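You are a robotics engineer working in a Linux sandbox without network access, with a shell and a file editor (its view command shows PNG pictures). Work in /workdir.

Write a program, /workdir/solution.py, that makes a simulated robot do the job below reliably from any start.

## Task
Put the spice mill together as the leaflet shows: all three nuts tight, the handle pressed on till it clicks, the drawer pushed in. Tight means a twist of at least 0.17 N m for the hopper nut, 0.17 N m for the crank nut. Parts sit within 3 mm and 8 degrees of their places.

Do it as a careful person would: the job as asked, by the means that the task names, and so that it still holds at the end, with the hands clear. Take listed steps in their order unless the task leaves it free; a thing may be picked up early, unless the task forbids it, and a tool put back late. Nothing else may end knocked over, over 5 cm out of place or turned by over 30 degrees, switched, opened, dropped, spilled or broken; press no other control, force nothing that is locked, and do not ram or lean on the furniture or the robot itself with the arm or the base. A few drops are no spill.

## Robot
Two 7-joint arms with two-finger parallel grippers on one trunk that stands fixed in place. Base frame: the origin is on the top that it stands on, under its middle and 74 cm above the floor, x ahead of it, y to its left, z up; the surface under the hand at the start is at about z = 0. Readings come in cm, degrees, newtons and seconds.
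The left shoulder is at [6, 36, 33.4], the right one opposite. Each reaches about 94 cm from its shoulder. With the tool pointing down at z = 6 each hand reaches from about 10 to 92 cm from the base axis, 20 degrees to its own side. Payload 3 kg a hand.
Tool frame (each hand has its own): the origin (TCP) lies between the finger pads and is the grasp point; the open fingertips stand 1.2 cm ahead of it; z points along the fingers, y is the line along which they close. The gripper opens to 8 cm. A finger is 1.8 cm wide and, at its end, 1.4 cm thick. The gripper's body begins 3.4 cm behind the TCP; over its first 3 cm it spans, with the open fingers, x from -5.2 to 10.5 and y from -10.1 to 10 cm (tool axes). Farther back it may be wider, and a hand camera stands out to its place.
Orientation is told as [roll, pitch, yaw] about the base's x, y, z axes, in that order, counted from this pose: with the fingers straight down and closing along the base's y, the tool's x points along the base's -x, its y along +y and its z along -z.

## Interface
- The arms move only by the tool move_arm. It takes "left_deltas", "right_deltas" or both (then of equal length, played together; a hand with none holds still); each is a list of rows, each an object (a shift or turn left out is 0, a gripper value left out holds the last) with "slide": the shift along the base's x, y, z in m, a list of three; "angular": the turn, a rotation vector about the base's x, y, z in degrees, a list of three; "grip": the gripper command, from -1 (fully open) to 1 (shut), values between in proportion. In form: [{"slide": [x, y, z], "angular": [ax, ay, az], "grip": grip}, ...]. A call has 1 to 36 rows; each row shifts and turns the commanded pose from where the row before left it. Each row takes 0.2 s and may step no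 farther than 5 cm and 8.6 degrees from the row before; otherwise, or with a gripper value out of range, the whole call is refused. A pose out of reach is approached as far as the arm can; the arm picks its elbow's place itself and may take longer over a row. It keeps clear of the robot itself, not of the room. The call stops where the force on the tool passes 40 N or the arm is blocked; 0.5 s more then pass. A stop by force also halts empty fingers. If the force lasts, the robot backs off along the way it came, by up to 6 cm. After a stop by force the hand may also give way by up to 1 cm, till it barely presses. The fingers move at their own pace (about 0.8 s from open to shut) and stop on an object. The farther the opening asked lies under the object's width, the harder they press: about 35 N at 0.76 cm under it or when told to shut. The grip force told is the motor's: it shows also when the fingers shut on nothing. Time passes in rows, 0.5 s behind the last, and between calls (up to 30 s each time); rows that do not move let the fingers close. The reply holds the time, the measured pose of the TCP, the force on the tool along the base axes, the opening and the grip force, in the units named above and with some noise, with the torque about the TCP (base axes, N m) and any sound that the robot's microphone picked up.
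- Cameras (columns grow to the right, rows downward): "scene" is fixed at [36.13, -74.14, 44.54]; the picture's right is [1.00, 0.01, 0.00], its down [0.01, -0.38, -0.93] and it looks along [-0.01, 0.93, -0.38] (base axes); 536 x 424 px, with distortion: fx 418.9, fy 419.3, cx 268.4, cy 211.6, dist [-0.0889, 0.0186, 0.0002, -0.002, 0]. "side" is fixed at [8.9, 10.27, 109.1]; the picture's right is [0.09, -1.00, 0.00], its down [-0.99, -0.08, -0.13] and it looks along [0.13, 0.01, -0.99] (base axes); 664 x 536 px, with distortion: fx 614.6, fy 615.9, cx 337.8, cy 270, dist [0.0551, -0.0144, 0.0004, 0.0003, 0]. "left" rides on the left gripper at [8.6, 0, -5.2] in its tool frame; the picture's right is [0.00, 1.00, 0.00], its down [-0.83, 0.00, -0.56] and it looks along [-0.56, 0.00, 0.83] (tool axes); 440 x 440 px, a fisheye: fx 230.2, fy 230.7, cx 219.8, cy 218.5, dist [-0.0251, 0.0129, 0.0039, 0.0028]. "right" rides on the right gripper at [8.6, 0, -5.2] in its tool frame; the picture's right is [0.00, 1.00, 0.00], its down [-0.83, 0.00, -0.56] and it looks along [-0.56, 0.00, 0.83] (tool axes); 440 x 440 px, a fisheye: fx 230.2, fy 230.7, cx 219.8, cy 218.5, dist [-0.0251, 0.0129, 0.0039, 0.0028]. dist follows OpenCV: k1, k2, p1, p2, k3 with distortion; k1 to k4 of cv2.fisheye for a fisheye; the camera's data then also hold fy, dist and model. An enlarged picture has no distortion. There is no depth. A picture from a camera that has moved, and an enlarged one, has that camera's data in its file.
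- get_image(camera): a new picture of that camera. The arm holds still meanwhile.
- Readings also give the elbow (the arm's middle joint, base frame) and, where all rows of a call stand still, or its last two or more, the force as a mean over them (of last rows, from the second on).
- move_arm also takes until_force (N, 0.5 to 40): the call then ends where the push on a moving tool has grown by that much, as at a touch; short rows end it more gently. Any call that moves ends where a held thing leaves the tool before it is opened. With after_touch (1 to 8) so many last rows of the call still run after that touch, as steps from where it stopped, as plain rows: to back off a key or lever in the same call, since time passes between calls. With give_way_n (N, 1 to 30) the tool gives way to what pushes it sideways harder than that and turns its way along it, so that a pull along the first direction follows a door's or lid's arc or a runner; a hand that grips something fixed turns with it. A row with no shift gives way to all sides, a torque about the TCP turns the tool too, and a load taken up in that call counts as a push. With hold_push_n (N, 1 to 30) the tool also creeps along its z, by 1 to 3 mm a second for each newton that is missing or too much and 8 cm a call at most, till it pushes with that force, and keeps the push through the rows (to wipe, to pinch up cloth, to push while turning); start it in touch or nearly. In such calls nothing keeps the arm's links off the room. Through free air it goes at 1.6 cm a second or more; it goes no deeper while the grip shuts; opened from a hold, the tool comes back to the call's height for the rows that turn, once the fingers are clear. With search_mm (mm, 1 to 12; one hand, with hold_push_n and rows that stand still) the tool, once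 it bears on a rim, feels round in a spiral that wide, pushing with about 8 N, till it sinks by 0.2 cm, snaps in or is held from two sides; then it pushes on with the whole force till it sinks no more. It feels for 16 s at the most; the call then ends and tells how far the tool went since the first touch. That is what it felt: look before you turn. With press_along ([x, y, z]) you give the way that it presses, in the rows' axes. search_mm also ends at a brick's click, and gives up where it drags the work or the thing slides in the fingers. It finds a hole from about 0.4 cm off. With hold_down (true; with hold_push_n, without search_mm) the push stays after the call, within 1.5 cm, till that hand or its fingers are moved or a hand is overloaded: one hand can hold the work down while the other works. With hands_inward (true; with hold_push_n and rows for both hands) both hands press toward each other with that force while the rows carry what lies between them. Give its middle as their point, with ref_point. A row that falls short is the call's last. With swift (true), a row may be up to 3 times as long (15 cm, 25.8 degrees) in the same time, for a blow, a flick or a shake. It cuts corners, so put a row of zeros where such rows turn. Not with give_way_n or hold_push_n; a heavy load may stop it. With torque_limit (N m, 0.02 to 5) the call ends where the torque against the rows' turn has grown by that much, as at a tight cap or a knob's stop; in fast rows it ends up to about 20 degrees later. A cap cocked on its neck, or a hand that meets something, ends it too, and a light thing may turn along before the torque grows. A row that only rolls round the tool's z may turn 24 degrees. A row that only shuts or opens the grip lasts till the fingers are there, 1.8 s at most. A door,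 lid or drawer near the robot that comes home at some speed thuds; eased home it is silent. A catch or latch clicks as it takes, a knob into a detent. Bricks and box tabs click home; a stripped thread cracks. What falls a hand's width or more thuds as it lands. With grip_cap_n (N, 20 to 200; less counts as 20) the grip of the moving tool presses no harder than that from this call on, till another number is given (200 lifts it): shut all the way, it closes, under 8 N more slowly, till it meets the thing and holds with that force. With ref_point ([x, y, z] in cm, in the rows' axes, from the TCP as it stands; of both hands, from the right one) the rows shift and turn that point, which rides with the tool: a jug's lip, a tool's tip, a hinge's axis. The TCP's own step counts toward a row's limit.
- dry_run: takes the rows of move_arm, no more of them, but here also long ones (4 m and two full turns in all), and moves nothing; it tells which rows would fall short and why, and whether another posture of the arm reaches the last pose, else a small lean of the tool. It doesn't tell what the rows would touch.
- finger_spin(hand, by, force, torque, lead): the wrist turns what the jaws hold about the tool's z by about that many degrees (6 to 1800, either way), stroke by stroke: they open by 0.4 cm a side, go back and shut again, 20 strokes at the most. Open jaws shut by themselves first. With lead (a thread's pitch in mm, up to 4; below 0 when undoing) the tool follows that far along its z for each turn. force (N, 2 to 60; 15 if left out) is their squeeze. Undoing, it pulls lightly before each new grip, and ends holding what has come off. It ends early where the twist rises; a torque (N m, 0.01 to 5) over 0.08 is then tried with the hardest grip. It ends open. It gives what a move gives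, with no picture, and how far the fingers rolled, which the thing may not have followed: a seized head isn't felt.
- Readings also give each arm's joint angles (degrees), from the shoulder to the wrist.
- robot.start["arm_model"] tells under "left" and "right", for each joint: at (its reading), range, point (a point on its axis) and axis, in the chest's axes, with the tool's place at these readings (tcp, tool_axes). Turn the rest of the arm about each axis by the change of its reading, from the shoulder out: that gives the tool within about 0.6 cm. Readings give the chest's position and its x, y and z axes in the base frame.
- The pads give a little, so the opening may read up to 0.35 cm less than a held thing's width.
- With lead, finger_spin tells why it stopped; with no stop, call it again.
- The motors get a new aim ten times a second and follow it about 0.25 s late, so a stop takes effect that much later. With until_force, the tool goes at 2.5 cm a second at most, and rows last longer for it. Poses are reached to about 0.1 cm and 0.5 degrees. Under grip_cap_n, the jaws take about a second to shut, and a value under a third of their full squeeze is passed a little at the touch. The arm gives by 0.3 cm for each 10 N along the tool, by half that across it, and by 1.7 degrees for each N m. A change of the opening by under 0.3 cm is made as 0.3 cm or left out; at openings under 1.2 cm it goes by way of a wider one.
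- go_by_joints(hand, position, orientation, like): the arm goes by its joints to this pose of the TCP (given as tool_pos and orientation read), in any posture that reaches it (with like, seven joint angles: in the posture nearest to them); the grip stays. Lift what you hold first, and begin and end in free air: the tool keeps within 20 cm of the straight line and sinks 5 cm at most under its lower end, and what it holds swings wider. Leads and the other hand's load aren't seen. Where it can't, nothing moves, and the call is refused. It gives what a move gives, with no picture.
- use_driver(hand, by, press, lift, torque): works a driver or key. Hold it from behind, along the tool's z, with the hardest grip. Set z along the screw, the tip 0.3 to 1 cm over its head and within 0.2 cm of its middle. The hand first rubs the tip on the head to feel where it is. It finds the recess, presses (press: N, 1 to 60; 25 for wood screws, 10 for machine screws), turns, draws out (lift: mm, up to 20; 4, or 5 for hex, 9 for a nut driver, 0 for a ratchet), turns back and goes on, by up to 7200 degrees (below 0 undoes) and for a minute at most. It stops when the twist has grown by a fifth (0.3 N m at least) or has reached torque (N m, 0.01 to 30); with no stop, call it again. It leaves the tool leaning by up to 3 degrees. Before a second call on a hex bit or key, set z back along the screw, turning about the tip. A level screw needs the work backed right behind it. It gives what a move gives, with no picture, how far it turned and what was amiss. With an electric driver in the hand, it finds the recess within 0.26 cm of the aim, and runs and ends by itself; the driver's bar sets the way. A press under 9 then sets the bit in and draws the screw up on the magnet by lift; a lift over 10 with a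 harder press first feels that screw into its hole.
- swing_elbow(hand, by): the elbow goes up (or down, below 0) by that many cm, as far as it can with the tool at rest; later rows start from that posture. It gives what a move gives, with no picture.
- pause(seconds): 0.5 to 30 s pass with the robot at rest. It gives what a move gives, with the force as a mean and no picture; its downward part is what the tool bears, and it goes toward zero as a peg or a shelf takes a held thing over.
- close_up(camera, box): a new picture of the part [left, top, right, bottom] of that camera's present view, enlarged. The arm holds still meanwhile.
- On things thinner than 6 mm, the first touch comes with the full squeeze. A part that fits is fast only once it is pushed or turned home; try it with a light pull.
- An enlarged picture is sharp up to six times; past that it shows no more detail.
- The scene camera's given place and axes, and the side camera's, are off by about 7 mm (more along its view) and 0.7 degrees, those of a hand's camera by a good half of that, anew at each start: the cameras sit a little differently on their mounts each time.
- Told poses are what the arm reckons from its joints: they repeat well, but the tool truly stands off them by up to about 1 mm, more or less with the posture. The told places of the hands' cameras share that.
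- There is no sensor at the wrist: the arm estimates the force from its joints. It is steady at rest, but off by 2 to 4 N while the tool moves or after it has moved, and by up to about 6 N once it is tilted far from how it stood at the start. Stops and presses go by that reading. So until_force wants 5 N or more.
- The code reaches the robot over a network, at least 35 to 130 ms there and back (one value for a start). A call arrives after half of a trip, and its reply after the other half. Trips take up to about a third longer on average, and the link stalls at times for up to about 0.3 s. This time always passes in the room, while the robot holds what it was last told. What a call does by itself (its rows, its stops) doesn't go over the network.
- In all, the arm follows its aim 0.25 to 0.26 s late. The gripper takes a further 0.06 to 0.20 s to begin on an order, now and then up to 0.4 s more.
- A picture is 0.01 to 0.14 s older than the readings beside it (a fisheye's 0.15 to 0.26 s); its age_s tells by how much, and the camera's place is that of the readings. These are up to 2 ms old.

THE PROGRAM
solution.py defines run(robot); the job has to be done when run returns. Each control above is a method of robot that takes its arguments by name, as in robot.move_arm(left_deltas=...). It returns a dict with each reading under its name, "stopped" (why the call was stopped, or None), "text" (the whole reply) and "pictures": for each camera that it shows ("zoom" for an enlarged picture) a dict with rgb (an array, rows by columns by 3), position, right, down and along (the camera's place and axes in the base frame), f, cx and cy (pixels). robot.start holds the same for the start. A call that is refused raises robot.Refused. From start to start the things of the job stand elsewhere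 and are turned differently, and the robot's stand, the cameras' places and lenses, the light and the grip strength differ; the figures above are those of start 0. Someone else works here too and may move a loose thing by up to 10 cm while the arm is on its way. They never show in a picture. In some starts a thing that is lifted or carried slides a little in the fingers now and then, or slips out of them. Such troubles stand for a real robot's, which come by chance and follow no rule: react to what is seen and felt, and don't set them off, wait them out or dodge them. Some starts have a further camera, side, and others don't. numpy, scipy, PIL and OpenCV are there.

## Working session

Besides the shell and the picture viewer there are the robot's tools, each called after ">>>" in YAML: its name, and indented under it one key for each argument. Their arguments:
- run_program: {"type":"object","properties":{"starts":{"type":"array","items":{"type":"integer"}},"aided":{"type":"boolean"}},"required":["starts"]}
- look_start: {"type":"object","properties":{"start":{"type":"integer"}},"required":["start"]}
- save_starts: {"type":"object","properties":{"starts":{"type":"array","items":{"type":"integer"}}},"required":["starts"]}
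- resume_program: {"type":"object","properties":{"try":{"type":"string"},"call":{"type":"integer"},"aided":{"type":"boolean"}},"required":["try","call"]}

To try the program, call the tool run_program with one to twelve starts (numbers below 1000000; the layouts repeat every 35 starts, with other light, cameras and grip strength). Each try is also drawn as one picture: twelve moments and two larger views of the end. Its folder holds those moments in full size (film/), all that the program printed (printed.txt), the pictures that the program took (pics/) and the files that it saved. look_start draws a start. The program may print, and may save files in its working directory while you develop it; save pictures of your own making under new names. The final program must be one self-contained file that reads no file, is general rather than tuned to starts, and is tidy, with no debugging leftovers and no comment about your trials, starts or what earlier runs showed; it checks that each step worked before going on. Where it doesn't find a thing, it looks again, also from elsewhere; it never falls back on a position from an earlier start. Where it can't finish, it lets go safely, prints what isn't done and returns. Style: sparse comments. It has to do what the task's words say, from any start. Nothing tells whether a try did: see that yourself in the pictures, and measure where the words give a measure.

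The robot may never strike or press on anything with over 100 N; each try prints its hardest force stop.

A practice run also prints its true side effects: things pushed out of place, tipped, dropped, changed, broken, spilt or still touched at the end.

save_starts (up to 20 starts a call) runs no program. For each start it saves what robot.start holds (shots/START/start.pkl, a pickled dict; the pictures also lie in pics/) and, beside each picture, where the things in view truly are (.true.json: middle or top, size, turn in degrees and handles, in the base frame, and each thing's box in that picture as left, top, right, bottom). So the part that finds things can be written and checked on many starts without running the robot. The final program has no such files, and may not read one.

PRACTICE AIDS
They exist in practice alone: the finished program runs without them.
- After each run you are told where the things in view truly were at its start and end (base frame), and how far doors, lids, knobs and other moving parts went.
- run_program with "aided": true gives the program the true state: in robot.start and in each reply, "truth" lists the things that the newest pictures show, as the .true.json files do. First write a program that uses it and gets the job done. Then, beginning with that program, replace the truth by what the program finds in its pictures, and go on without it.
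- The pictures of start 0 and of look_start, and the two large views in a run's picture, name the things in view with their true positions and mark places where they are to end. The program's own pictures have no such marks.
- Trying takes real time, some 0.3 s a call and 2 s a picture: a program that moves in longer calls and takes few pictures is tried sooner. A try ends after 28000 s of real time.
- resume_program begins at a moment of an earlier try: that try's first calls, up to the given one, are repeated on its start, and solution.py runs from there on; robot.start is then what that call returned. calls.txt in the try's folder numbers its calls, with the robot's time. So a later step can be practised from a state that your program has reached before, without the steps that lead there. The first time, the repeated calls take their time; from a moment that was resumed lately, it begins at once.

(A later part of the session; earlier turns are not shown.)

```bash
cd /workdir; cat src/j_find.py; cat src/k_run.py
```

```text
# ---------------------------------------------------------------- finding things

WORKTOP, SURE = slab(39, 76, -1, 1, x=33), 0.5
LOOKOUTS = [(42, 18), (42, 46), (30, 2), (52, 34), (26, 56)]


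def grown(mask, by):
    return cv2.dilate(mask.astype(np.uint8), np.ones((2 * by + 1,) * 2, np.uint8)) > 0


def likeness(colour, tint):
    """Which of these colours suit the tint; glare may pale it."""
    cast, hue, full = colour[..., :2], unit(np.array(tint[:2])), norm(np.array(tint[:2]))
    depth = np.clip(cast @ hue, min(0.5 * full, 0.2), 1.6 * full)
    off = norm(cast - depth[..., None] * hue)
    return (off < (0.06 + 0.15 * depth if full else 0.13)) & (colour[..., 2] < tint.bright)


class Outlook:
    """A hand's wide picture of the table, with the pixels that no known thing covers and their colours."""

    def __init__(self, hand, view, known):
        self.hand, self.view, self.eye = hand, view, view.pose[:3, 3]
        self.free, self.floor, self.screens = self.uncovered(known), 0.0, hand.screens
        light = np.log(blurred(view.rgb, 0.7) + 8)
        shade, cast = light.mean(2), -np.diff(light, axis=2)
        self.detail = np.abs(shade - blurred(shade, 2))
        grey = self.free & (norm(cast) < 0.3) & (blurred(self.detail, 2) < 0.025)
        values = np.dstack([cast, shade])
        usual = np.median(values[grey], 0) if grey.any() else np.zeros(3)
        bare = (grey & (norm(cast - usual[:2]) < 0.17))[..., None]
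        self.colour = values - (blurred(values * bare, 12) + 0.02 * usual) / (blurred(bare, 12)[..., None] + 0.02)

    def on_mill(self, kind, floor):
        """The same picture for a search on the mill, at this height."""
        cell, raised = self.hand.cell, copy.copy(self)
        fitted = [part for part in cell.known if part.seat is not None]
        raised.floor, raised.screens = floor, self.screens + [(part.kind.mesh, part.pose) for part in (cell.case, *fitted)]
        raised.free = grown(self.shape(MILL.mesh, cell.case.pose), 12)
        for part in fitted:
            if part.kind.tint is kind.tint:
                raised.free &= ~self.shape(part.mesh, part.pose)
        return raised

    def ground(self, uv, z=0.0):
        rays = self.view.rays(uv)
        return self.eye + rays * (z - self.eye[2]) / np.minimum(rays[..., 2:], -0.1)

    def uncovered(self, known):
        hand, cell = self.hand, self.hand.cell
        uv = np.stack(np.meshgrid(*(np.arange(2, n, 5.0) for n in self.view.size)), -1)
        ground = self.ground(uv)
        free = self.view.inside(uv) & (norm(ground - self.eye) < 1.9 * self.eye[2]) & (block_distance(WORKTOP, ground) < 0)
        points = ground[free]
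        rays = np.linspace(points, self.eye, 40)
        hidden = np.min([block_distance(blk, rays) for blk in cell.stand], (0, 1)) < 0.3
        for blk in (blk for part in known for blk in part.blocks):
            hidden |= block_distance(blk, rays[:int((blk[0][2, 3] + blk[1][2]) * 40 / self.eye[2]) + 9]).min(0) < 0.1
        centres, radii = hand.other.arm.spheres(hand.other.q, hand.other.riders())
        hidden |= (norm(np.cross(unit(points - self.eye)[:, None], centres[0] - self.eye)) < radii).any(1)
        for mesh, T in hand.screens:
            hidden |= mesh.hides(apply(inv(T), self.eye), apply(inv(T), points))
        free[free] = ~hidden
        return ~grown(~free.repeat(5, 0).repeat(5, 1), 2)

    def shape(self, mesh, pose):
        mask = np.zeros(self.free.shape, np.uint8)
        for corners in self.view.project(apply(pose, mesh.triangles)).round().astype(np.int32):
            cv2.fillConvexPoly(mask, corners, 1)
        return mask > 0

    def spots(self, kind):
        """Places with a blob of this kind's colour and about its size."""
        like = likeness(self.colour, kind.tint) & self.free
        like = like * np.minimum(self.detail / 0.04, 1) ** 2 if kind.tint is STEEL else like
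        sigma = 0.4 * kind.radius * self.view.focal[0] / (self.eye[2] - self.floor)
        xx, xy, yy = (cv2.Sobel(blurred(like, sigma), cv2.CV_32F, 2 - k, k) * sigma ** 2 / 4 for k in range(3))
        strength = -(xx + yy) / 2 - 0.8 * np.hypot((xx - yy) / 2, xy)
        peak = (strength > 0.012) & (strength == cv2.dilate(strength, np.ones((int(3 * sigma) | 1,) * 2, np.uint8)))
        uv = np.argwhere(peak & self.free)[np.argsort(-strength[peak & self.free])[:10], ::-1]
        return self.ground(uv, self.floor + min(kind.middle[2], 0.55 * kind.radius))

    def suits(self, kind, pose):
        """Whether a part at this pose is mostly in view and has its kind's colour, and the table round it is grey."""
        shape = self.shape(kind.mesh, pose)
        around = grown(shape, 10) & ~grown(shape, 3) & self.free
        if not around.any() or self.view.inside(self.view.project(apply(pose, kind.mesh.points))).mean() < 0.85:
            DBG['shares'] = 0, 0, 0  #D
            return False
        like, grey = likeness(self.colour[shape], kind.tint), likeness(self.colour[around], STEEL)
        DBG['shares'] = self.free[shape].mean(), like.mean(), grey.mean()  #D
        return self.free[shape].mean() > 0.55 and like.mean() > kind.tint.share and (grey.mean() > 0.75 or self.floor > 0)


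def match(outlook, view, part, spot, reach):
    """The pose near this spot in which the part best suits the picture, as (score, pose)."""
    kind, rests, screens = part.kind, part.rests, outlook.screens
    step, found, results = max(reach / 9, 0.15), [], [(0.0, None)]
    for rest in rests:
        period = 360 if abs(rest[2, 2]) < 0.9 else kind.period or 1
        yaws = np.linspace(0, period, int(np.radians(period) * kind.radius / step / 2.5) + 1, endpoint=False)
        for sector in np.array_split(yaws, max(period // 90, 1)):
            poses = [at(*spot[:2], outlook.floor, yaw) @ rest for yaw in sector]
            found += [(score, T, rest) for score, T in search(view, part.mesh, poses, grid(reach, step), step, screens)]
    for _, T, rest in sorted(found, key=best)[-4:]:
        score, T = refine([view], part.mesh, T, (0.4, 0.4, 0, 0, 0, 8), 1.5 * step, screens, pivot=kind.middle)
        results.append((score - 0.06 * (rest is not rests[0]), T))
    return max(results, key=best)


def locate(outlook, part):
    """Tries the likeliest places for the part in enlarged pictures; returns its pose, or None."""
    hand, kind = outlook.hand, part.kind
    spots = [*outlook.spots(kind), *([] if part.pose is None else [part.middle])]
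    guesses = [match(outlook, outlook.view, part, spot, 0.5 * kind.radius + 0.6) for spot in spots]
    guesses = [guess for guess in guesses if guess[0] > 0.35 and outlook.suits(kind, guess[1])]
    for _, pose in sorted(guesses, key=best, reverse=True)[:3]:
        view = hand.zoom(apply(pose, part.mesh.points), 1.5)
        score, pose = match(outlook, view, part, apply(pose, kind.middle), 1.3)
        dbg_found(outlook, part, view, _, score, pose)  #D
        if score > SURE - 0.1 * (kind is CASE) and outlook.suits(kind, pose):
            return pose


def locate_leaflet(outlook, part):
    view, screens = outlook.view, outlook.hand.screens
    poses = [at(x, y, 0, yaw) for x in (44, 52, 60) for y in range(-48, 49, 8) for yaw in range(-105, -74, 3)]
    poses = [T for T in poses if view.inside(view.project(apply(T, part.kind.mesh.points))).mean() > 0.7]
    found = search(view, part.kind.mesh, poses, grid(5.8, 0.5), 0.5, screens, 4) if poses else []
    fits = [refine([view], part.kind.mesh, T, (1, 1, 0.3, 0.5, 0.5, 3), 1.0, screens) for _, T in found]
    score, pose = max(fits, key=best, default=(0, None))
    dbg_found(outlook, part, view, score, score, pose)  #D
    return at(*pose[:2, 3], 0, yaw_of(pose)) if score > SURE + 0.08 else None


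def locate_spindle(outlook, part):
    """The spindle stands in its holder, or else it lies on the table."""
    hand, holder = outlook.hand, outlook.hand.cell.parts['holder']
    if holder.pose is not None and norm((holder.middle - outlook.eye)[:2]) < 0.8 * outlook.eye[2]:
        standing = Part(SPINDLE, holder.pose @ IN_HOLDER)
        if outlook.view.inside(outlook.view.project(standing.points)).all():
            view, screens = hand.zoom(standing.points), hand.screens + [(HOLDER.mesh, holder.pose)]
            score, pose = refine([view], SPINDLE.mesh, standing.pose, (0.2, 0.2, 0, 0, 0, 10), 0.3, screens)
            dbg_found(outlook, part, view, score, score, pose)  #D
            if score > 0.4:
                return pose
    return locate(outlook, part) if part.tumbled else None


def note(cell, part, pose):
    """Takes a pose that was found; of two that look the same, the one more like the last."""
    axis, twin = TWINS.get(part.kind, (0, np.eye(4)))
    cell.place(part, pose if part.pose is None or pose[:3, axis] @ part.pose[:3, axis] > 0 else pose @ twin)


def scan(hand, wanted):
    """Looks for the wanted parts from where the hand stands, and takes those it finds off the list.

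    A part that was taken for a piece of a bigger one goes back on the list.
    """
    cell, view = hand.cell, hand.picture()
    dbg('wide', view, tool=hand.pose, w=hand.width, hand=hand.name, qs=[g.q for g in cell.hands])  #D
    for part in [part for part in cell.parts.values() if part in wanted]:
        known = [other for other in cell.known if (other if other.seat is None else cell.case) not in wanted]
        lesser = [other for other in known
                  if cell.unseen and other.kind.radius < part.kind.radius and other.kind is not HOLDER]
        outlook = Outlook(hand, view, [other for other in known if other not in lesser])
        pose = {LEAFLET: locate_leaflet, SPINDLE: locate_spindle}.get(part.kind, locate)(outlook, part)
        if pose is not None:
            note(cell, part, pose)
            wanted.remove(part)
            wanted += [other for other in lesser if gap(part.blocks, other.middle[None]) < 0.8]


def find(cell, wanted, lookouts):
    """Goes from one lookout (point, distance, slant) to the next till the wanted parts are found."""
    wanted = list(wanted)
    for point, distance, slant in lookouts:
        if wanted:
            with contextlib.suppress(Failed):
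                scan(look_at(cell, point, distance, slant, (0, 30, -30, 60, -60)), wanted)
    if wanted:
        raise Failed('not found: ' + ', '.join(part.kind.name for part in wanted))


def all_lookouts(near):
    points = [np.array((x, side * y, 0)) for side in ((1, -1) if near[1] > 0 else (-1, 1)) for x, y in LOOKOUTS]
    return [(point, 44, 20) for point in points] + [(point + (-5, 7, 0), 36, 28) for point in points[::-1]]


def face_front(cell):
    """Tells the case's front from its back by the dark opening for the drawer."""
    case = cell.case
    x, z = np.meshgrid(np.arange(-8, 8.1, 0.25), np.arange(1.8, 4, 0.25))
    face = np.stack([x, 0 * x + FRONT, z], -1)
    for pose in sorted((case.pose, case.pose @ at(yaw=180)), key=lambda T: -T[0, 1]):
        with contextlib.suppress(Failed):
            hand = look_at(cell, apply(pose, (0, FRONT, 3)), 36, 32, yaw_of(pose) + np.array([90, 70, 110, 50, 130]))
            sight(hand, case)
            view = hand.zoom(apply(pose, face).reshape(-1, 3))
            red = np.log(sample(view.rgb[..., 0].astype(np.float32), view.project(apply(pose, face))) + 8)
            contrast = np.median(red[np.abs(x) < 3.5]) - np.median(red[np.abs(x) > 5])
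            log('front', round(contrast, 2))  #D
            dbg('front', view)  #D
            return cell.place(case, case.pose @ at(yaw=180 * ((contrast < -0.4) != (pose[:3, 0] @ case.pose[:3, 0] > 0))))
    raise Failed("the case's front is not seen")


def survey(cell):
    """Finds all things, keeping above what is not yet seen."""
    kinds = (LEAFLET, CASE, HOPPER, DRAWER, HOLDER, SPINDLE, NUT, NUT, COLLAR, CAP, RING, HANDLE, CRANK)
    for kind in kinds:
        cell.parts[kind.name + ' 2' * (kind.name in cell.parts)] = Part(kind)
    leaflet, case, *others = cell.parts.values()
    cell.unseen = [slab(100, 100, 0, 12), slab(30, 100, 0, 27, x=76)]
    for hand in cell.hands:
        hand.grip(8)
    find(cell, [leaflet], [((62, y, 8), distance, 52) for distance in (50, 42) for y in (10, -14, 30, -32)])
    cell.unseen.pop()
    find(cell, [case], all_lookouts(Y))
    for hand in cell.hands:
        calibrate(hand)
    face_front(cell)
    find(cell, others, all_lookouts(-Y))
    cell.unseen.pop()
    dbg_survey(cell)  #D


def find_on_mill(cell, part):
    """Looks for a loose part at the height of its seat and on the case's top."""
    for yaw in (0, 110, -110):
        with contextlib.suppress(Failed):
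            hand = look_at(cell, apply(cell.case.pose, 10 * Z), 27, 22, yaw + np.array([0, 25, -25, 50, -50]))
            outlook = Outlook(hand, hand.picture(), cell.known)
            dbg('wide mill', outlook.view, tool=hand.pose, w=hand.width, hand=hand.name, qs=[g.q for g in cell.hands])  #D
            for floor in dict.fromkeys((part.floor, CASE_TOP)):
                pose = locate(outlook.on_mill(part.kind, floor), part)
                if pose is not None:
                    return note(cell, part, pose)


def find_again(cell):
    """Looks anew for the case and for the part that was last handled, unless a hand or the mill has it."""
    part = cell.suspect or cell.case
    part.tumbled = part.kind is not CASE
    for thing in dict.fromkeys([cell.case, cell.parts['holder'] if part.kind is SPINDLE else part, part]):
        if thing.seat is not None or thing not in cell.known:
            continue
        if thing.pose[2, 3] > 5 and gap(cell.case.blocks, thing.points) < 9:
            with contextlib.suppress(Failed):
                sight(look_at(cell, thing.middle, 22, 30, range(0, 360, 30)), thing)
                continue
        point = thing.middle * (1, 1, 0)
        nearby = [(point + offset, 36, 20) for offset in (6 * X, 12 * Y, -12 * Y, -6 * X)]
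        try:
            find(cell, [thing], nearby + all_lookouts(point))
        except Failed:
            if thing in cell.loose:
                find_on_mill(cell, thing)


# ---------------------------------------------------------------- the job

STEPS = [
    ('room round the case', 'case', make_room),
    ('spindle in its bearing', 'spindle', fit_spindle),
    ('burr ring in its pocket', 'burr ring', fit_ring),
    ('hopper on the case', 'hopper', fit_hopper),
    ('first hopper nut tight', 'hopper nut', fit_hopper_nut),
    ('second hopper nut tight', 'hopper nut 2', fit_hopper_nut),
    ('collar on the spindle', 'collar', fit_collar),
    ('crank on the square', 'crank', fit_crank),
    ('crank nut tight', 'crank nut', fit_crank_nut),
    ('crank along the case', 'crank nut', point_crank),
    ('handle pressed on', 'handle', fit_handle),
    ('crank still along the case', 'crank nut', point_crank),
    ('drawer pushed in', 'drawer', fit_drawer),
    ('crank left along the case', 'crank nut', point_crank),
]


def withdraw(cell):
    """Takes both hands out of the work, opening the fingers if they hold no loose part."""
    for hand in cell.hands:
        with contextlib.suppress(Failed):
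            if hand.way_out and not hand.held and hand.width > 0.5:
                hand.grip(min(hand.width + 1, 8))
            hand.back_out()


def recover(cell, tries):
    withdraw(cell)
    holder = next((hand for hand in cell.hands if hand.held), None)
    if holder and tries % 2 == 0:
        set_down(holder)
    find_again(cell)


def carry_out(cell, part, step):
    for tries in range(12):
        try:
            if tries:
                recover(cell, tries)
            return step(cell, part)
        except (Failed, cell.robot.Refused) as why:
            print(f'trying again: {why}')
            log('FAILED', why)  #D
    raise Failed('too many tries')


def clear_away(cell):
    withdraw(cell)
    for hand in cell.hands:
        with contextlib.suppress(Failed):
            if hand.held:
                set_down(hand)
            park(hand)


def assemble(cell, steps):
    while steps:
        _, name, step = steps[0]
        log('STEP', steps[0][0])  #D
        carry_out(cell, cell.parts[name], step)
        steps.pop(0)
        checkpoint(cell, str(len(STEPS) - len(steps)))  #D


def run(robot):
    cell, steps = Cell(robot), list(STEPS)
    try:
        survey(cell)
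        assemble(cell, steps)
    except Exception as why:
        print(f'stopping: {why}')
        import traceback; log('CRASH', traceback.format_exc())  #D
    clear_away(cell)
    print('not done: ' + ', '.join(title for title, _, _ in steps) if steps else 'the spice mill is together')
```

```bash
cd /workdir; cat src/a_geom.py src/b_arm.py
```

```text
"""Assembles the spice mill with two arms. Lengths are in cm, angles in degrees."""
import collections
import contextlib
import copy
import functools
import itertools

import cv2
import numpy as np
from scipy.spatial.transform import Rotation

X, Y, Z = np.eye(3)
DOWN = np.diag([-1.0, 1.0, -1.0, 1.0])
HANDS = ('left', 'right')


class Failed(Exception):
    """A step did not work out."""


# ---------------------------------------------------------------- geometry

def best(scored):
    return scored[0]


def norm(v):
    return np.linalg.norm(v, axis=-1)


def unit(v):
    return v / (norm(v)[..., None] + 1e-12)


def wrap(angle, period=360):
    return (angle + period / 2) % period - period / 2


def about(axis, angle):
    """Rotation matrices about the coordinate axis 0, 1 or 2."""
    a = np.radians(angle)
    j, k = (axis + 1) % 3, (axis + 2) % 3
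    R = np.zeros(np.shape(a) + (3, 3))
    R[..., axis, axis] = 1
    R[..., j, j] = R[..., k, k] = np.cos(a)
    R[..., k, j] = np.sin(a)
    R[..., j, k] = -np.sin(a)
    return R


def frame(p, R):
    T = np.eye(4)
    T[:3, :3], T[:3, 3] = R, p
    return T


def at(x=0.0, y=0.0, z=0.0, yaw=0.0, pitch=0.0, roll=0.0):
    return frame((x, y, z), about(2, yaw) @ about(1, pitch) @ about(0, roll))


def inv(T):
    return frame(-T[:3, 3] @ T[:3, :3], T[:3, :3].T)


def apply(T, points):
    return np.asarray(points, float) @ T[:3, :3].T + T[:3, 3]


def shifted(T, by):
    return frame(T[:3, 3] + by, T[:3, :3])


def turn(vector):
    return Rotation.from_rotvec(vector, degrees=True).as_matrix()


def turn_between(A, B):
    return Rotation.from_matrix(B[:3, :3] @ A[:3, :3].T).as_rotvec(degrees=True)


def alike(A, B, shift, angle):
    return norm((A - B)[:3, 3]) < shift and norm(turn_between(A, B)) < angle


def angle_between(a, b):
    return np.degrees(np.arctan2(norm(np.cross(a, b)), np.dot(a, b)))


def heading(v):
    return np.degrees(np.arctan2(v[1], v[0]))


def yaw_of(T):
    return heading(T[:3, 0])


def blend(A, B, s):
    return frame(A[:3, 3] + s * (B[:3, 3] - A[:3, 3]), turn(s * turn_between(A, B)) @ A[:3, :3])


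# ---------------------------------------------------------------- arm model

LINKS = np.array([[0, 0, 0], [0, 0, 0], [0, 0, 0], [8.25, 0, 31.6], [-8.25, 0, 38.4], [0, 0, 0], [-8.8, 0, 20.7]])


def bead(a, b, radius, count):
    return [(*p, radius) for p in np.linspace(a, b, count)]


# Spheres (x, y, z, radius) in the frame of each joint; the last frame is the tool's.
LINK_SPHERES = {
    0: bead((0, -6, 0), (0, 6, 0), 6.8, 3),
    2: bead((0, 0, 9), (0, 0, 22), 6.5, 3),
    3: bead((0, -5.5, 0), (0, 5.5, 0), 6.8, 3) + bead((-8.25, 0, 8), (-8.25, 0, 16), 6.5, 2),
    4: bead((0, 0, -16), (0, 0, -8), 7.0, 2) + bead((0, -6, 0), (0, 6, 0), 5.4, 4),
    6: bead((0, 0, -24.5), (0, 0, -14), 5.0, 3) + bead((0, -6, -12.5), (0, 6, -12.5), 3.6, 2)
    + bead((0, -7.3, -8.2), (0, 7.3, -8.2), 3.4, 6) + bead((0, -8.4, -5.3), (0, 8.4, -5.3), 2.3, 11)
    + [(x, y, -4.3, 0.9) for x in (-0.9, 0.9) for y in (-9.2, -6.5, 6.5, 9.2)]
    + [(-4.2, 0, -5.3, 1.3), (-3.0, 0, -7.8, 2.4), (5.5, 0, -8.2, 1.6), (9.2, -0.5, -6.6, 1.6), (9.2, 0.5, -6.6, 1.6)],
}
OWNER = np.concatenate([[link] * len(spheres) for link, spheres in LINK_SPHERES.items()])
LINK_RADII = np.concatenate([np.array(spheres)[:, 3] for spheres in LINK_SPHERES.values()])


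def finger_spheres(width):
    shape = [(-0.4, 0.7, 0.6, 0.7), (0.4, 0.7, 0.6, 0.7), (0, 0.9, -0.6, 1.0), (0, 1.5, -2.2, 1.3)]
    return np.array([(x, side * (width / 2 + y), z, r) for side in (-1, 1) for x, y, z, r in shape])


class Kinematics:
    def __init__(self, model, chest):
        self.shoulder = chest + model['point'][0]
        limit = np.array([125, 100, 115, 176, 142, 155, 166])[:, None]
        self.range = np.clip(np.array(model['range'], float), -limit, limit)
        self.sign = np.where(np.arange(7) % 2, 1.0, np.sign(model['axis'][0][2]))

    def frames(self, q):
        b = np.asarray(q, float) * self.sign
        p, R, out = self.shoulder + np.zeros(b.shape[:-1] + (3,)), np.eye(3), []
        for i in range(7):
            p = p + R @ LINKS[i]
            R = R @ about(2 - i % 2, b[..., i])
            out.append((p, R))
        return out

    def tool(self, q):
        return frame(*self.frames(q)[-1])

    def slack(self, q):
        return np.minimum(q - self.range[:, 0], self.range[:, 1] - q)

    def postures(self, T, step=3.0):
        """All joint angles that put the tool at T, sampled along the last joint."""
        last = np.arange(*self.range[6], step) * self.sign[6]
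        b7 = np.tile(last, 4)
        wrist_side, shoulder_side = np.repeat([[1, 1, -1, -1], [1, -1, 1, -1]], len(last), axis=1)
        R6 = T[:3, :3] @ about(2, -b7)
        wrist = T[:3, 3] - self.shoulder - R6 @ LINKS[6]
        upper, fore = norm(LINKS[3]), norm(LINKS[4])
        with np.errstate(invalid='ignore'):
            b4 = np.degrees(np.arccos((norm(wrist) ** 2 - upper ** 2 - fore ** 2) / (2 * upper * fore)))
            b4 += angle_between(LINKS[3], LINKS[4])
            v4 = about(1, -b4) @ LINKS[3] + LINKS[4]
            v6 = np.einsum('nji,nj->ni', R6, wrist)
            sin5 = -v6[:, 1] / v4[:, 0]
            cos5 = wrist_side * np.sqrt(1 - sin5 ** 2)
        b5 = np.degrees(np.arctan2(sin5, cos5))
        b6 = np.degrees(np.arctan2(v4[:, 0] * cos5, v4[:, 2]) - np.arctan2(v6[:, 0], v6[:, 2]))
        b6 = wrap(b6 - 70) + 70
        R3 = R6 @ about(1, -b6) @ about(2, -b5) @ about(1, -b4) * shoulder_side[:, None, None]
        b1 = np.degrees(np.arctan2(R3[:, 1, 2], R3[:, 0, 2]))
        b2 = shoulder_side * np.degrees(np.arccos(np.clip(R3[:, 2, 2] * shoulder_side, -1, 1)))
        b3 = np.degrees(np.arctan2(R3[:, 2, 1], -R3[:, 2, 0]))
        q = np.c_[b1, b2, b3, b4, b5, b6, b7] * self.sign
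        return q[(self.slack(q) > 2).all(1)]

    def awkwardness(self, q):
        near_limit = np.maximum(0, 1 - self.slack(q) / [20, 20, 20, 10, 20, 15, 20]) ** 2
        stretched = np.maximum(0, 65 - q[..., 3]) / 25
        twisted = (q[..., 0] / 90) ** 4 + (q[..., 2] / 70) ** 2 + (q[..., 4] / 110) ** 2
        return twisted + 2 * near_limit.sum(-1) + stretched ** 2

    def spheres(self, q, extra):
        """Centres and radii that cover the arm, with extra spheres riding on the tool."""
        frames = self.frames(np.atleast_2d(q))
        centres = []
        for link, spheres in (*LINK_SPHERES.items(), (6, extra)):
            p, R = frames[link]
            centres.append(p[:, None] + np.asarray(spheres)[:, :3] @ R.transpose(0, 2, 1))
        return np.concatenate(centres, 1), np.r_[LINK_RADII, extra[:, 3]]


def block(T, half, rounding=0.0):
    """A box about T with rounded upright edges; a cylinder where the rounding is its half width."""
    return T, np.array(half, float), rounding


def block_distance(blk, points):
    T, half, rounding = blk
    d = np.abs((points - T[:3, 3]) @ T[:3, :3]) - half
    dx, dy = d[..., 0] + rounding, d[..., 1] + rounding
    flat = np.hypot(np.maximum(dx, 0), np.maximum(dy, 0)) + np.minimum(np.maximum(dx, dy), 0) - rounding
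    return np.hypot(np.maximum(flat, 0), np.maximum(d[..., 2], 0)) + np.minimum(np.maximum(flat, d[..., 2]), 0)


def gap(blocks, points):
    return min(block_distance(blk, points).min() for blk in blocks)


def stand_blocks(shoulders):
    blocks = [block(at(z=5), (5.8, 5.8, 5), 5.8), block(at(-2.5, 0, 11.3), (11, 3.2, 2.2)),
              block(at(-12.8, 0, 48, pitch=-19.5), (2.5, 2.5, 40), 2.5)]
    for x, y, _ in shoulders:
        blocks += [block(at(x, y, 14), (6.5, 6.5, 14), 6.5), block(at(x - 4, y, 7.5), (11.9, 9.8, 7.5), 8)]
    return blocks


def margin_blocks(shoulders):
    """Where the robot itself lets no link go, though fingers may."""
    pole = block(at(-12.8, 0, 48, pitch=-19.5), (4.5, 4.5, 40), 4.5)
    return [pole] + [block(at(x - 2, y, 9), (11.9, 9.8, 9), 7) for x, y, _ in shoulders]


class Room:
    """What one arm has to keep clear of, and the search for postures and paths in it."""

    def __init__(self, arm, extra, blocks, other, cell):
        self.arm, self.extra, self.blocks, self.other = arm, extra, blocks, other
        self.stand, self.margins, self.squeeze = cell.stand, cell.margins, cell.squeeze

    def clearance(self, q):
        c, r = self.arm.spheres(q, self.extra)
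        owner = np.r_[OWNER, [7] * len(self.extra)]
        clear = np.min([block_distance(blk, c) for blk in self.blocks], 0) + self.squeeze * (owner == 6)
        clear = np.minimum(clear, c[..., 2] + 9 * (owner == 7)) - r - 1.5 * (owner < 6)
        far, near = owner >= 3, owner <= 2
        for blocks, some in ((self.stand, far), (self.margins, far & (owner < 7))):
            away = np.min([block_distance(blk, c[:, some]) for blk in blocks], 0)
            clear[:, some] = np.minimum(clear[:, some], away - r[some] - 0.3)
        wrist = (owner >= 4) & (np.arange(len(r)) > np.argmax(owner == 4) + 1)
        own = norm(c[:, wrist, None] - c[:, None, near]) - r[wrist, None] - r[near]
        oc, orad = self.other
        square = (c ** 2).sum(-1)[..., None] + (oc ** 2).sum(-1) - 2 * c @ oc.T
        keep_off = np.where(np.arange(len(orad)) < len(LINK_SPHERES[0]), 3.0, 1.0)
        other = np.sqrt(np.maximum(square, 0)) - r[:, None] - orad - keep_off
        return np.minimum(clear.min(1), np.minimum(own.min((1, 2)), other.min((1, 2))))

    def follow(self, poses, start=None, roomy=1.5):
        """Best continuous postures through these tool poses as (cost, postures), or None."""
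        steps = [poses[0]]
        for A, B in zip(poses, poses[1:]):
            count = int(max(norm(B[:3, 3] - A[:3, 3]) / 3, norm(turn_between(A, B)) / 15)) + 1
            steps += [blend(A, B, (i + 1) / count) for i in range(count)]
        chain = self.arm.postures(steps[0], 6.0) if start is None else np.array([start])
        chain = chain[np.argsort(self.arm.awkwardness(chain))[:40], None]
        for T in steps[1:]:
            options = self.arm.postures(T)
            if not len(options) or not len(chain):
                return None
            jump = norm(chain[:, -1, None] - options)
            chain = np.concatenate([chain, options[jump.argmin(1), None]], 1)[jump.min(1) < 32]
        if not len(chain):
            return None
        cost = self.arm.awkwardness(chain).max(1)
        order = np.argsort(cost)
        for pick in (order[:3], order[3::2]):
            if len(pick):
                clear = self.clearance(chain[pick].reshape(-1, 7)).reshape(len(pick), -1).min(1)
                total = np.where(clear > 0, cost[pick] + 2 * np.maximum(0, 1 - clear / roomy) ** 2, np.inf)
                if np.isfinite(total.min()):
                    return total.min(), chain[pick[total.argmin()]]
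        return None

    def path(self, start, goal):
        """Joint waypoints from start to goal."""
        for margin in (2.0, 1.0, 0.4) if self.clearance(goal) > -1.3 else ():
            points = self.path_with(start, goal, margin)
            if points:
                return points
        raise Failed('no free path')

    def path_with(self, start, goal, margin):
        ends = np.minimum(self.clearance(np.array([start, goal])) - 0.15, margin)

        def free(a, b):
            q = np.linspace(a, b, int(np.abs(b - a) @ [1, 1, 0.8, 0.8, 0.4, 0.4, 0.2] / 2) + 2)
            need = np.minimum(ends[0] + margin / 50 * norm(q - start), ends[1] + margin / 50 * norm(q - goal))
            need = np.minimum(need, margin)
            return all((self.clearance(q[s]) >= need[s]).all() for s in (slice(None, None, 7), slice(None)))

        if free(start, goal):
            return [goal]
        raised = [self.raised(q) for q in (start, goal)]
        for a, b in sorted(itertools.product(*raised), key=lambda ab: norm(ab[0] - start) + norm(ab[1] - goal)):
            if free(start, a) and free(b, goal) and free(a, b):
                return self.shortened([start, a, b, goal], free)
        return self.shortened(self.grow(start, goal, raised, free), free)

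    def raised(self, q):
        T, out = self.arm.tool(q), [q]
        outward = unit((T[:3, 3] - self.arm.shoulder) * (1, 1, 0))
        for by in (6 * Z, 14 * Z, 24 * Z, 8 * Z + 10 * outward):
            options = self.arm.postures(shifted(T, by))
            if len(options):
                out.append(options[norm(options - q).argmin()])
        return out

    def grow(self, start, goal, raised, free):
        """Two random trees that grow toward each other."""
        rng = np.random.default_rng(0)
        trees = [[(root, None)] + [(q, 0) for q in more[1:] if free(root, q)]
                 for root, more in zip((start, goal), raised)]

        def extend(tree, aim, steps):
            index = norm(np.array([q for q, _ in tree]) - aim).argmin()
            for _ in range(steps):
                q = tree[index][0]
                new = q + (aim - q) * min(1, 30 / (norm(aim - q) + 1e-9))
                if not free(q, new):
                    break
                tree.append((new, index))
                index = len(tree) - 1
                if norm(new - aim) < 1e-6:
                    break
            return index

        def branch(tree, index):
            return [] if index is None else [tree[index][0]] + branch(tree, tree[index][1])

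        for i in range(500):
            aim = start + rng.uniform() * (goal - start) + rng.normal(0, 20 + i / 10, 7)
            aim = np.clip(aim, self.arm.range[:, 0] + 6, np.minimum(self.arm.range[:, 1] - 6, 168))
            aim[5] = min(aim[5], 130)
            a, b = i % 2, 1 - i % 2
            tips = {a: extend(trees[a], aim, 2)}
            tips[b] = extend(trees[b], trees[a][tips[a]][0], 20)
            if norm(trees[0][tips[0]][0] - trees[1][tips[1]][0]) < 1e-6:
                return branch(trees[0], tips[0])[::-1] + branch(trees[1], tips[1])[1:]
        return []

    @staticmethod
    def shortened(points, free):
        out, i = [], 0
        while i < len(points) - 1:
            i = next(j for j in range(len(points) - 1, i, -1) if j == i + 1 or free(points[i], points[j]))
            out.append(points[i])
        return out
```

```bash
cd /workdir; cat src/g_move.py
```

```text
# ---------------------------------------------------------------- picking and placing

AWKWARD = 3.5
Move = collections.namedtuple('Move', 'cost hand grasp width q_from goal q_to')
# How a part is fitted on a base: its seats there, the pitches of the grasp, and the offsets it passes on its way.
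Fitting = collections.namedtuple('Fitting', 'base seats pitches way')


@functools.cache
def grasps(kind, pitches, spare=False):
    """The tool's poses on the part, with its width there, to which the open fingers come without meeting it."""
    found = []
    for (hold, width), pitch in itertools.product(kind.spare if spare else kind.holds, pitches):
        grasp = hold @ at(pitch=pitch) @ DOWN @ at(z=-0.35)
        front = [(x, side * (kind.spread(width) / 2 + y), z) for x in (-0.9, 0, 0.9) for side in (-1, 1)
                 for y, z in ((0.1, 1.2), (0.7, 1.2), (1.35, 1.2), (2.2, -0.7), (2.8, -1.8))]
        front += [(x, y, -3.2) for x in (-2, 0, 2) for y in range(-10, 11)]
        if not kind.mesh.hides(apply(grasp, -80 * Z), apply(grasp, front)).any():
            found.append((grasp, width))
    return found


def off_table(grasp, *poses):
    """The grasp, raised on the part till the fingertips clear the table with the part at each of these poses."""
    for pose in poses:
        T = pose @ grasp
        lowest = T[2, 3] + 1.2 * T[2, 2] - 0.9 * abs(T[2, 0]) - 3 * abs(T[2, 1])
        grasp = inv(pose) @ shifted(T, max(0, 0.2 - lowest) * Z)
    return grasp


def lift_off(part, pose, T):
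    """Where the tool goes from T once it holds the part at this pose: off the mill or out of the holder straight up."""
    if pose[2, 3] > 5:
        return shifted(T, max(17.5 - pose[2, 3], 3) * Z)
    return shifted(T, 5 * Z) if part.kind is SPINDLE else shifted(back(T, 4), Z)


def level(T):
    """Whether the tool at T points downward, with both fingers equally high."""
    return T[2, 2] < -0.2 and abs(T[2, 1]) < 0.15


def reach_for(room, part, pose, grasp):
    """Cost and postures for reaching to the part at this pose and away again, or None."""
    T = pose @ grasp
    if T[2, 2] < -0.2:
        return room.follow([back(T, 6), shifted(T, 0.3 * Z), lift_off(part, pose, T)])


def retreat(T):
    return shifted(back(T, 5), 2 * Z)


def way_in(fitting, seat, grasp):
    poses = [fitting.base.pose @ at(*offset) @ seat @ grasp for offset in fitting.way]
    return poses + [retreat(poses[-1])]


def plan_way_in(room, fitting, seat, grasp):
    """Cost and postures for the way in, or None; looking across the mill at an outlying seat costs more."""
    poses = way_in(fitting, seat, grasp)
    plan = room.follow(poses)
    aside = norm((poses[0] @ CAMERA - fitting.base.pose)[:2, 3]) if norm(seat[:2, 3]) > 6 else np.inf
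    return plan and (plan[0] + max(0, 2 - aside / 6), plan[1])


def plan_fitting(cell, part, pose, fitting):
    """The best way to take the part from this pose straight to the case, or None."""
    moves = []
    for hand in cell.hands:
        rooms, at_seat = {}, {}
        for grasp, width in grasps(part.kind, fitting.pitches):
            room = rooms.setdefault(width, hand.room(part.kind.spread(width), (part,), alone=True))
            grasp = off_table(grasp, pose)
            pick = level(pose @ grasp) and reach_for(room, part, pose, grasp)
            for seat in fitting.seats if pick else ():
                key = (width, *(seat @ grasp).round(2).ravel())
                if key not in at_seat:
                    at_seat[key] = plan_way_in(room, fitting, seat, grasp)
                if at_seat[key]:
                    cost, postures = at_seat[key]
                    cost += pick[0] + norm(pick[1][-1] - postures[0]) / 250 + 1 + grasp[2, 2] + width / 10
                    cost += part.grudge(hand, grasp)
                    moves.append(Move(cost, hand, grasp, width, pick[1][0], seat, postures[0]))
    return min(moves, key=best, default=None)


def plan_delivery(hand, fitting):
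    """The best way to fit the part as it sits in the fingers, or None."""
    part, grasp, width = hand.held, inv(hand.grasp), hand.span
    hand.held = None
    room = hand.room(width + 1, (part,), alone=True)
    hand.held = part
    plans = [(seat, plan_way_in(room, fitting, seat, grasp)) for seat in fitting.seats]
    return min((Move(plan[0] + norm(plan[1][0] - hand.q) / 100, hand, grasp, width, None, seat, plan[1][0])
                for seat, plan in plans if plan), key=best, default=None)


def free_spots(cell, part, reserved=()):
    """A few places on the table with room for the part and a hand."""
    spots = np.array([(x, y, 0) for x in range(16, 50, 2) for y in range(-44, 46, 2)], float)
    room = np.min([block_distance(blk, spots + h * Z) + (3 if blk[0][2, 3] + blk[1][2] < 2.6 else 0)
                   for blk in [*cell.blocks((part,)), *cell.stand, *reserved] for h in (1, 8)], 0) - part.kind.radius
    worth = np.where(room > 4.5, np.minimum(room, 11) - norm(spots - part.middle) / 12, -np.inf)
    for _ in range(5):
        if np.isfinite(worth.max()):
            spot = spots[worth.argmax()]
            yield spot
            worth[norm(spots - spot) < 14] = -np.inf


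def places(cell, part, pose, reserved=()):
    """The rests that are no less upright than this pose, the most upright first, each with spots for it."""
    for rest in sorted(part.kind.rests, key=lambda T: -T[2, 2]):
        if part.kind is SPINDLE and rest[2, 2] > 0.9:
            yield IN_HOLDER, cell.parts['holder'].pose[:3, 3]
        elif rest[2, 2] > pose[2, 2] - 0.3:
            yield from ((rest, spot) for spot in free_spots(cell, part, reserved))


def plan_puts(room, part, grasp, rest, spot):
    for goal in (at(*spot, yaw) @ rest for yaw in range(0, 360, 30)):
        put = reach_for(room, part, goal, grasp)
        if put:
            yield put[0], goal, put[1][-1]


def plan_picks(cell, part, pose):
    """Ways to take the part by any of its holds, as (cost, the grasp's share of it, hand, grasp, width, room)."""
    picks = []
    for hand, spare in itertools.product(cell.hands, (False, True)):
        for grasp, width in grasps(part.kind, range(0, 360, 10), spare):
            if level(pose @ grasp):
                room = hand.room(part.kind.spread(width), (part,), alone=True)
                pick = reach_for(room, part, pose, off_table(grasp, pose))
                if pick:
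                    extra = 1 + (pose @ grasp)[2, 2] + part.grudge(hand, grasp) + 0.7 * spare
                    picks.append((pick[0] + extra, extra, hand, grasp, width, room))
    return sorted(picks, key=best)


def plan_shifts(cell, part, pose, reserved=()):
    """Ways to set the part down elsewhere."""
    picks = plan_picks(cell, part, pose)
    for rest, spot in places(cell, part, pose, reserved):
        moves = []
        usable = [pick for pick in picks if level(rest @ pick[3])]
        for _, extra, hand, grasp, width, room in usable[:8]:
            grasp = off_table(grasp, pose, rest)
            pick = reach_for(room, part, pose, grasp)
            for cost, goal, q in plan_puts(room, part, grasp, rest, spot) if pick else ():
                cost += pick[0] + extra + norm(pick[1][-1] - q) / 250
                moves.append(Move(cost, hand, grasp, width, pick[1][0], goal, q))
        yield from sorted(moves, key=best)[:2]


def plan_shift(cell, part, pose, fitting, depth):
    """A move on the table after which the part can be fitted with at most depth more such moves."""
    plans = []
    for move in itertools.islice(plan_shifts(cell, part, pose), (12, 4, 2)[depth]):
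        then = plan_shift(cell, part, move.goal, fitting, depth - 1) if depth else \
            plan_fitting(cell, part, move.goal, fitting)
        if then:
            plans.append(move._replace(cost=move.cost + then.cost))
        if len(plans) == (1 if depth else 6):
            break
    return min(plans, key=best, default=None)


def take(part, move):
    hand = move.hand
    hand.cell.suspect = part
    park(hand.other)
    part.tried.append((hand, move.grasp))
    hand.grip(part.kind.spread(move.width))
    hand.travel(move.q_from, back(part.pose @ move.grasp, 6))
    sight(hand, part)
    T = part.pose @ move.grasp
    if hand.touch(T, 0.4, 12):
        part.tried += 2 * part.tried[-1:]
    else:
        hand.settle(T)
    if norm((hand.pose - T)[:3, 3]) > 0.7:
        raise Failed(f'the fingers do not get to the {part.kind.name}')
    hand.grip(0)
    log('gripped', brief(hand.cell.state, hand.name))  #D
    if not -0.45 < hand.width - move.width < 0.3:
        hand.grip(part.kind.spread(move.width))
        raise Failed(f'the fingers missed the {part.kind.name}')
    hand.held, hand.grasp, hand.span = part, inv(hand.pose) @ part.pose, hand.width
    hand.grasp[1, 3] = inv(move.grasp)[1, 3]
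    hand.way_out = [lift_off(part, part.pose, hand.pose)]
    hand.back_out()
    hand.cell.squeeze = 0.0
    inspect(hand)


def let_go(hand, pose, width, away):
    """Leaves the held part at this pose and takes the open hand away from it."""
    hand.held.pose, hand.held = pose, None
    hand.grip(min(width, 8))
    hand.way_out = [away]
    hand.back_out()


def put(hand, goal, q):
    part = hand.held
    hand.travel(q, lift_off(part, goal, goal @ inv(hand.grasp)))
    inspect(hand)
    T = goal @ inv(hand.grasp)
    if not hand.touch(shifted(T, Z), 0.5, 10):
        hand.touch(shifted(T, -0.1 * Z), 0.2, 6)
    log('put', brief(hand.cell.state, hand.name))  #D
    let_go(hand, goal, part.kind.spread(hand.span), back(hand.pose, 6))


def hanging(part, grasp, height=1.8, pitch=0, roll=0):
    """The part's pose over the origin with the tool leaning so, at this height or as low as the part lets it."""
    pose = at(z=height, pitch=pitch, roll=roll) @ DOWN @ inv(grasp)
    lowest = apply(pose, part.mesh.points)[:, 2].min()
    return shifted(pose, max(0, 0.2 - lowest) * Z - apply(pose, part.kind.middle) * (1, 1, 0))


def set_down(hand, reserved=()):
    """Puts the held part on the table, to be taken anew; where it has no rest, as it hangs."""
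    park(hand.other)
    part, hand.held = hand.held, None
    room, grasp = hand.room(part.kind.spread(hand.span), (part,)), inv(hand.grasp)
    hand.held = part
    anyhow = [(hanging(part, grasp), spot) for spot in free_spots(hand.cell, part, reserved)]
    for rest, spot in (*places(hand.cell, part, DOWN, reserved), *anyhow):
        plans = list(plan_puts(room, part, off_table(grasp, rest), rest, spot))
        if plans:
            put(hand, *min(plans, key=lambda plan: plan[0] + norm(plan[2] - hand.q) / 100)[1:])
            if any(rest is pose for pose, _ in anyhow):
                raise Failed(f'the {part.kind.name} had to be put down as it hung')
            return
    raise Failed(f'no place to put the {part.kind.name} down')


def steady(move):
    """Whether the held part still sits in the fingers as the move has it."""
    return alike(inv(move.hand.grasp), move.grasp, 0.8, 10)


def shift_part(part, move, reserved=()):
    log('shift', part.kind.name, move.hand.name, round(move.cost, 2), fmt(part.pose @ move.grasp @ DOWN), fmt(move.goal))  #D
    take(part, move)
    if steady(move):
        put(move.hand, move.goal, move.q_to)
    else:
        set_down(move.hand, reserved)


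def put_aside(cell, part, reserved):
    """Takes a loose part out of the reserved blocks; tells whether there was a way."""
    move = min(itertools.islice(plan_shifts(cell, part, part.pose, reserved), 6), key=best, default=None)
    if move:
        shift_part(part, move, reserved)
    return bool(move)


def plan_push(cell, part, reserved):
    """The best way to push the part toward open table with shut fingers, as (cost, hand, poses, posture), or None."""
    things, plans = cell.blocks((part,)) + cell.stand, []
    rooms = [(hand, hand.room(0, (part,), alone=True)) for hand in cell.hands]
    middle = part.middle * (1, 1, 0) + 0.5 * Z

    def crowding(point):
        return np.log(sum(np.exp(-block_distance(blk, point + 3 * Z) / 3) for blk in (*things, *reserved)))

    for direction, length in itertools.product(range(0, 360, 30), (6, 4)):
        way = about(2, direction) @ X
        if gap(things, part.points + np.linspace(2, length, 4)[:, None, None] * way) < 0.3:
            continue
        gain = crowding(middle) - crowding(middle + length * way)
        in_reach = bool(plan_picks(cell, part, shifted(part.pose, length * way)))
        if gain < -0.5 * (not reserved) and not in_reach:
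            continue
        behind = next(middle - s * way for s in np.arange(2, 12, 0.3) if gap(part.blocks, middle[None] - s * way) > 2)
        cost = norm(behind - middle) / 2 - 2 * gain - 3 * in_reach - length / 2
        for (hand, room), yaw, pitch in itertools.product(rooms, range(0, 360, 45), (0, -20, -32, 25, 45)):
            start = at(*behind[:2], 1.75, direction + yaw, pitch) @ DOWN
            end = shifted(start, (length + 1) * way)
            poses = [back(start, 5), start, end, shifted(back(end, 5), -way)]
            plan = room.follow(poses)
            if plan:
                plans.append((cost + plan[0] + yaw % 90 / 30, hand, poses, plan[1][0]))
    return min(plans, key=best, default=None)


def push_out(cell, part, reserved=()):
    """Pushes a part that no hand can take; tells whether there was a way."""
    plan = part.kind is not SPINDLE and part.pose[2, 3] < 5 and plan_push(cell, part, reserved)
    if not plan:
        return False
    _, hand, (above, start, end, away), q = plan
    log('push', part.kind.name, hand.name, fmt(start @ DOWN), fmt(end @ DOWN))  #D
    cell.suspect = part
    park(hand.other)
    hand.grip(0)
    hand.travel(q, above)
    if not hand.touch(start, 0.5, 10):
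        hand.touch(end, 0.4, 12)
        part.pose = shifted(part.pose, (hand.pose - start)[:3, 3] * (0.85, 0.85, 0))
    hand.way_out = [shifted(away, (hand.pose - end)[:3, 3])]
    hand.back_out()
    find_again(cell)
    return True


def tip_over(cell, part):
    """Lets a tumbled part go in a lean from which it falls nearer to upright, if a hand can."""
    options = []
    for cost, _, hand, grasp, width, room in plan_picks(cell, part, part.pose):
        grasp = off_table(grasp, part.pose)
        for lean in ((1.8, 50, 0), (1.8, -25, 0), (5, 0, 45), (5, 0, -45)):
            leant = hanging(part, grasp, *lean)
            lands = part.mesh.toppled(leant[2, :3])[2]
            if lands > part.pose[2, 2] + 0.4:
                options.append((cost / 10 - 2 * round(lands) - leant[2, 2], hand, grasp, width, room, leant))
    spots = [*free_spots(cell, part), part.middle * (1, 1, 0)]
    for (_, hand, grasp, width, room, leant), spot in itertools.product(sorted(options, key=best)[:8], spots):
        puts = list(plan_puts(room, part, grasp, leant, spot))
        if puts:
            cost, goal, q = min(puts, key=best)
            log('tip', part.kind.name, hand.name, fmt(goal))  #D
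            shift_part(part, Move(cost, hand, grasp, width, reach_for(room, part, part.pose, grasp)[1][0], goal, q))
            raise Failed(f'the {part.kind.name} had to be tipped over')


def pick_up(cell, part, fitting):
    """Takes the part and returns the move that fits it, or else shifts it or a neighbour so that there will be one."""
    move = plan_fitting(cell, part, part.pose, fitting)
    reserved = [post(8, 0, 5, *part.middle[:2])]
    if not move and part.pose[2, 2] < min(part.rests[0][2, 2] - 0.4, 0.6):
        tip_over(cell, part)
        if put_aside(cell, part, reserved):
            return None
    shifts = (plan_shift(cell, part, part.pose, fitting, depth) for depth in range(1 if move else 3))
    shift = None if move and move.cost < AWKWARD else next(filter(None, shifts), None)
    if move and not (shift and shift.cost < move.cost):
        log('fit plan', part.kind.name, move.hand.name, round(move.cost, 2), move.width, fmt(move.grasp @ DOWN))  #D
        take(part, move)
        return move
    if shift:
        return shift_part(part, shift)
    movable = [other for other in cell.loose if other is not part and other.kind is not SPINDLE and len(other.tried) < 2]
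    neighbours = sorted(((gap(other.blocks, part.points), other) for other in movable), key=best)
    if not any(put_aside(cell, other, reserved) for away, other in neighbours if away < 12) and not push_out(cell, part):
        # In a narrow gap, the margin round the gripper's body is given up bit by bit.
        if cell.squeeze > 1:
            raise Failed(f'no way to take the {part.kind.name}')
        cell.squeeze += 0.4
        log('squeeze', cell.squeeze)  #D


def fetch(cell, part, fitting):
    """Brings the part before its seat, setting it down on the way if it needs another grasp."""
    for _ in range(8):
        hand = next((hand for hand in cell.hands if hand.held is part), None)
        move = plan_delivery(hand, fitting) if hand else pick_up(cell, part, fitting)
        if move and steady(move):
            park(move.hand.other)
            move.hand.travel(move.q_to, way_in(fitting, move.goal, move.grasp)[0])
            return move
        if hand:
            set_down(hand)
    raise Failed(f'no way to bring the {part.kind.name} to its place')


def line_up(move, base, offset):
    """Holds the part at this offset from its seat, going by pictures of both; returns the tool's pose at the seat."""
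    hand, name = move.hand, move.hand.held.kind.name
    for reach in (0.8, 0.4):
        log('showing', showing(hand, base, hand.pose))  #D
        if showing(hand, base, hand.pose) > 0.1 and hand.held.kind is not DRAWER:
            sight(hand, base, reach)
        elif reach > 0.5:
            peek(hand, base)
        if not inspect(hand):
            raise Failed(f'the {name} is not seen well in the fingers')
        if not steady(move):
            raise Failed(f'the {name} has shifted in the fingers')
        hand.settle(base.pose @ at(*offset) @ move.goal @ inv(hand.grasp))
    hand.way_out.append(hand.pose)
    log('aligned', brief(hand.cell.state, hand.name))  #D
    return base.pose @ move.goal @ inv(hand.grasp)


def feel_in(hand, T, slack):
    """Lowers the held part till the tool is at T, feeling round where it bears on a rim."""
    hand.touch(shifted(T, -0.15 * Z), 0.15, 6)
    log('lowered', (hand.pose - T)[:3, 3].round(2), brief(hand.cell.state, hand.name))  #D
    for spiral in ({}, {'search_mm': 3}, {'search_mm': 4}):
        if (hand.pose - T)[2, 3] > slack:
            hand.play([{}] * 6, hold_push_n=8, press_along=[0, 0, -1], **spiral)
            log('felt', spiral, (hand.pose - T)[:3, 3].round(2), brief(hand.cell.state, hand.name))  #D
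    if (hand.pose - T)[2, 3] > slack:
        raise Failed(f'the {hand.held.kind.name} does not go in')


def peck_in(hand, goals, way, run, slack):
    """Advances the held part this way, by the run, to the first of the tool's goals at which it meets no rim."""
    for goal in goals:
        hand.settle(shifted(goal, -run * way))
        hand.touch(shifted(goal, 0.15 * way), 0.09, 6)
        log('pecked', round((goal - hand.pose)[:3, 3] @ way, 2), brief(hand.cell.state, hand.name))  #D
        if (goal - hand.pose)[:3, 3] @ way < slack:
            return goal
        hand.line(shifted(goal, -run * way))
    hand.held.tried += hand.held.tried[-1:]
    raise Failed(f'the {hand.held.kind.name} does not go in')
```

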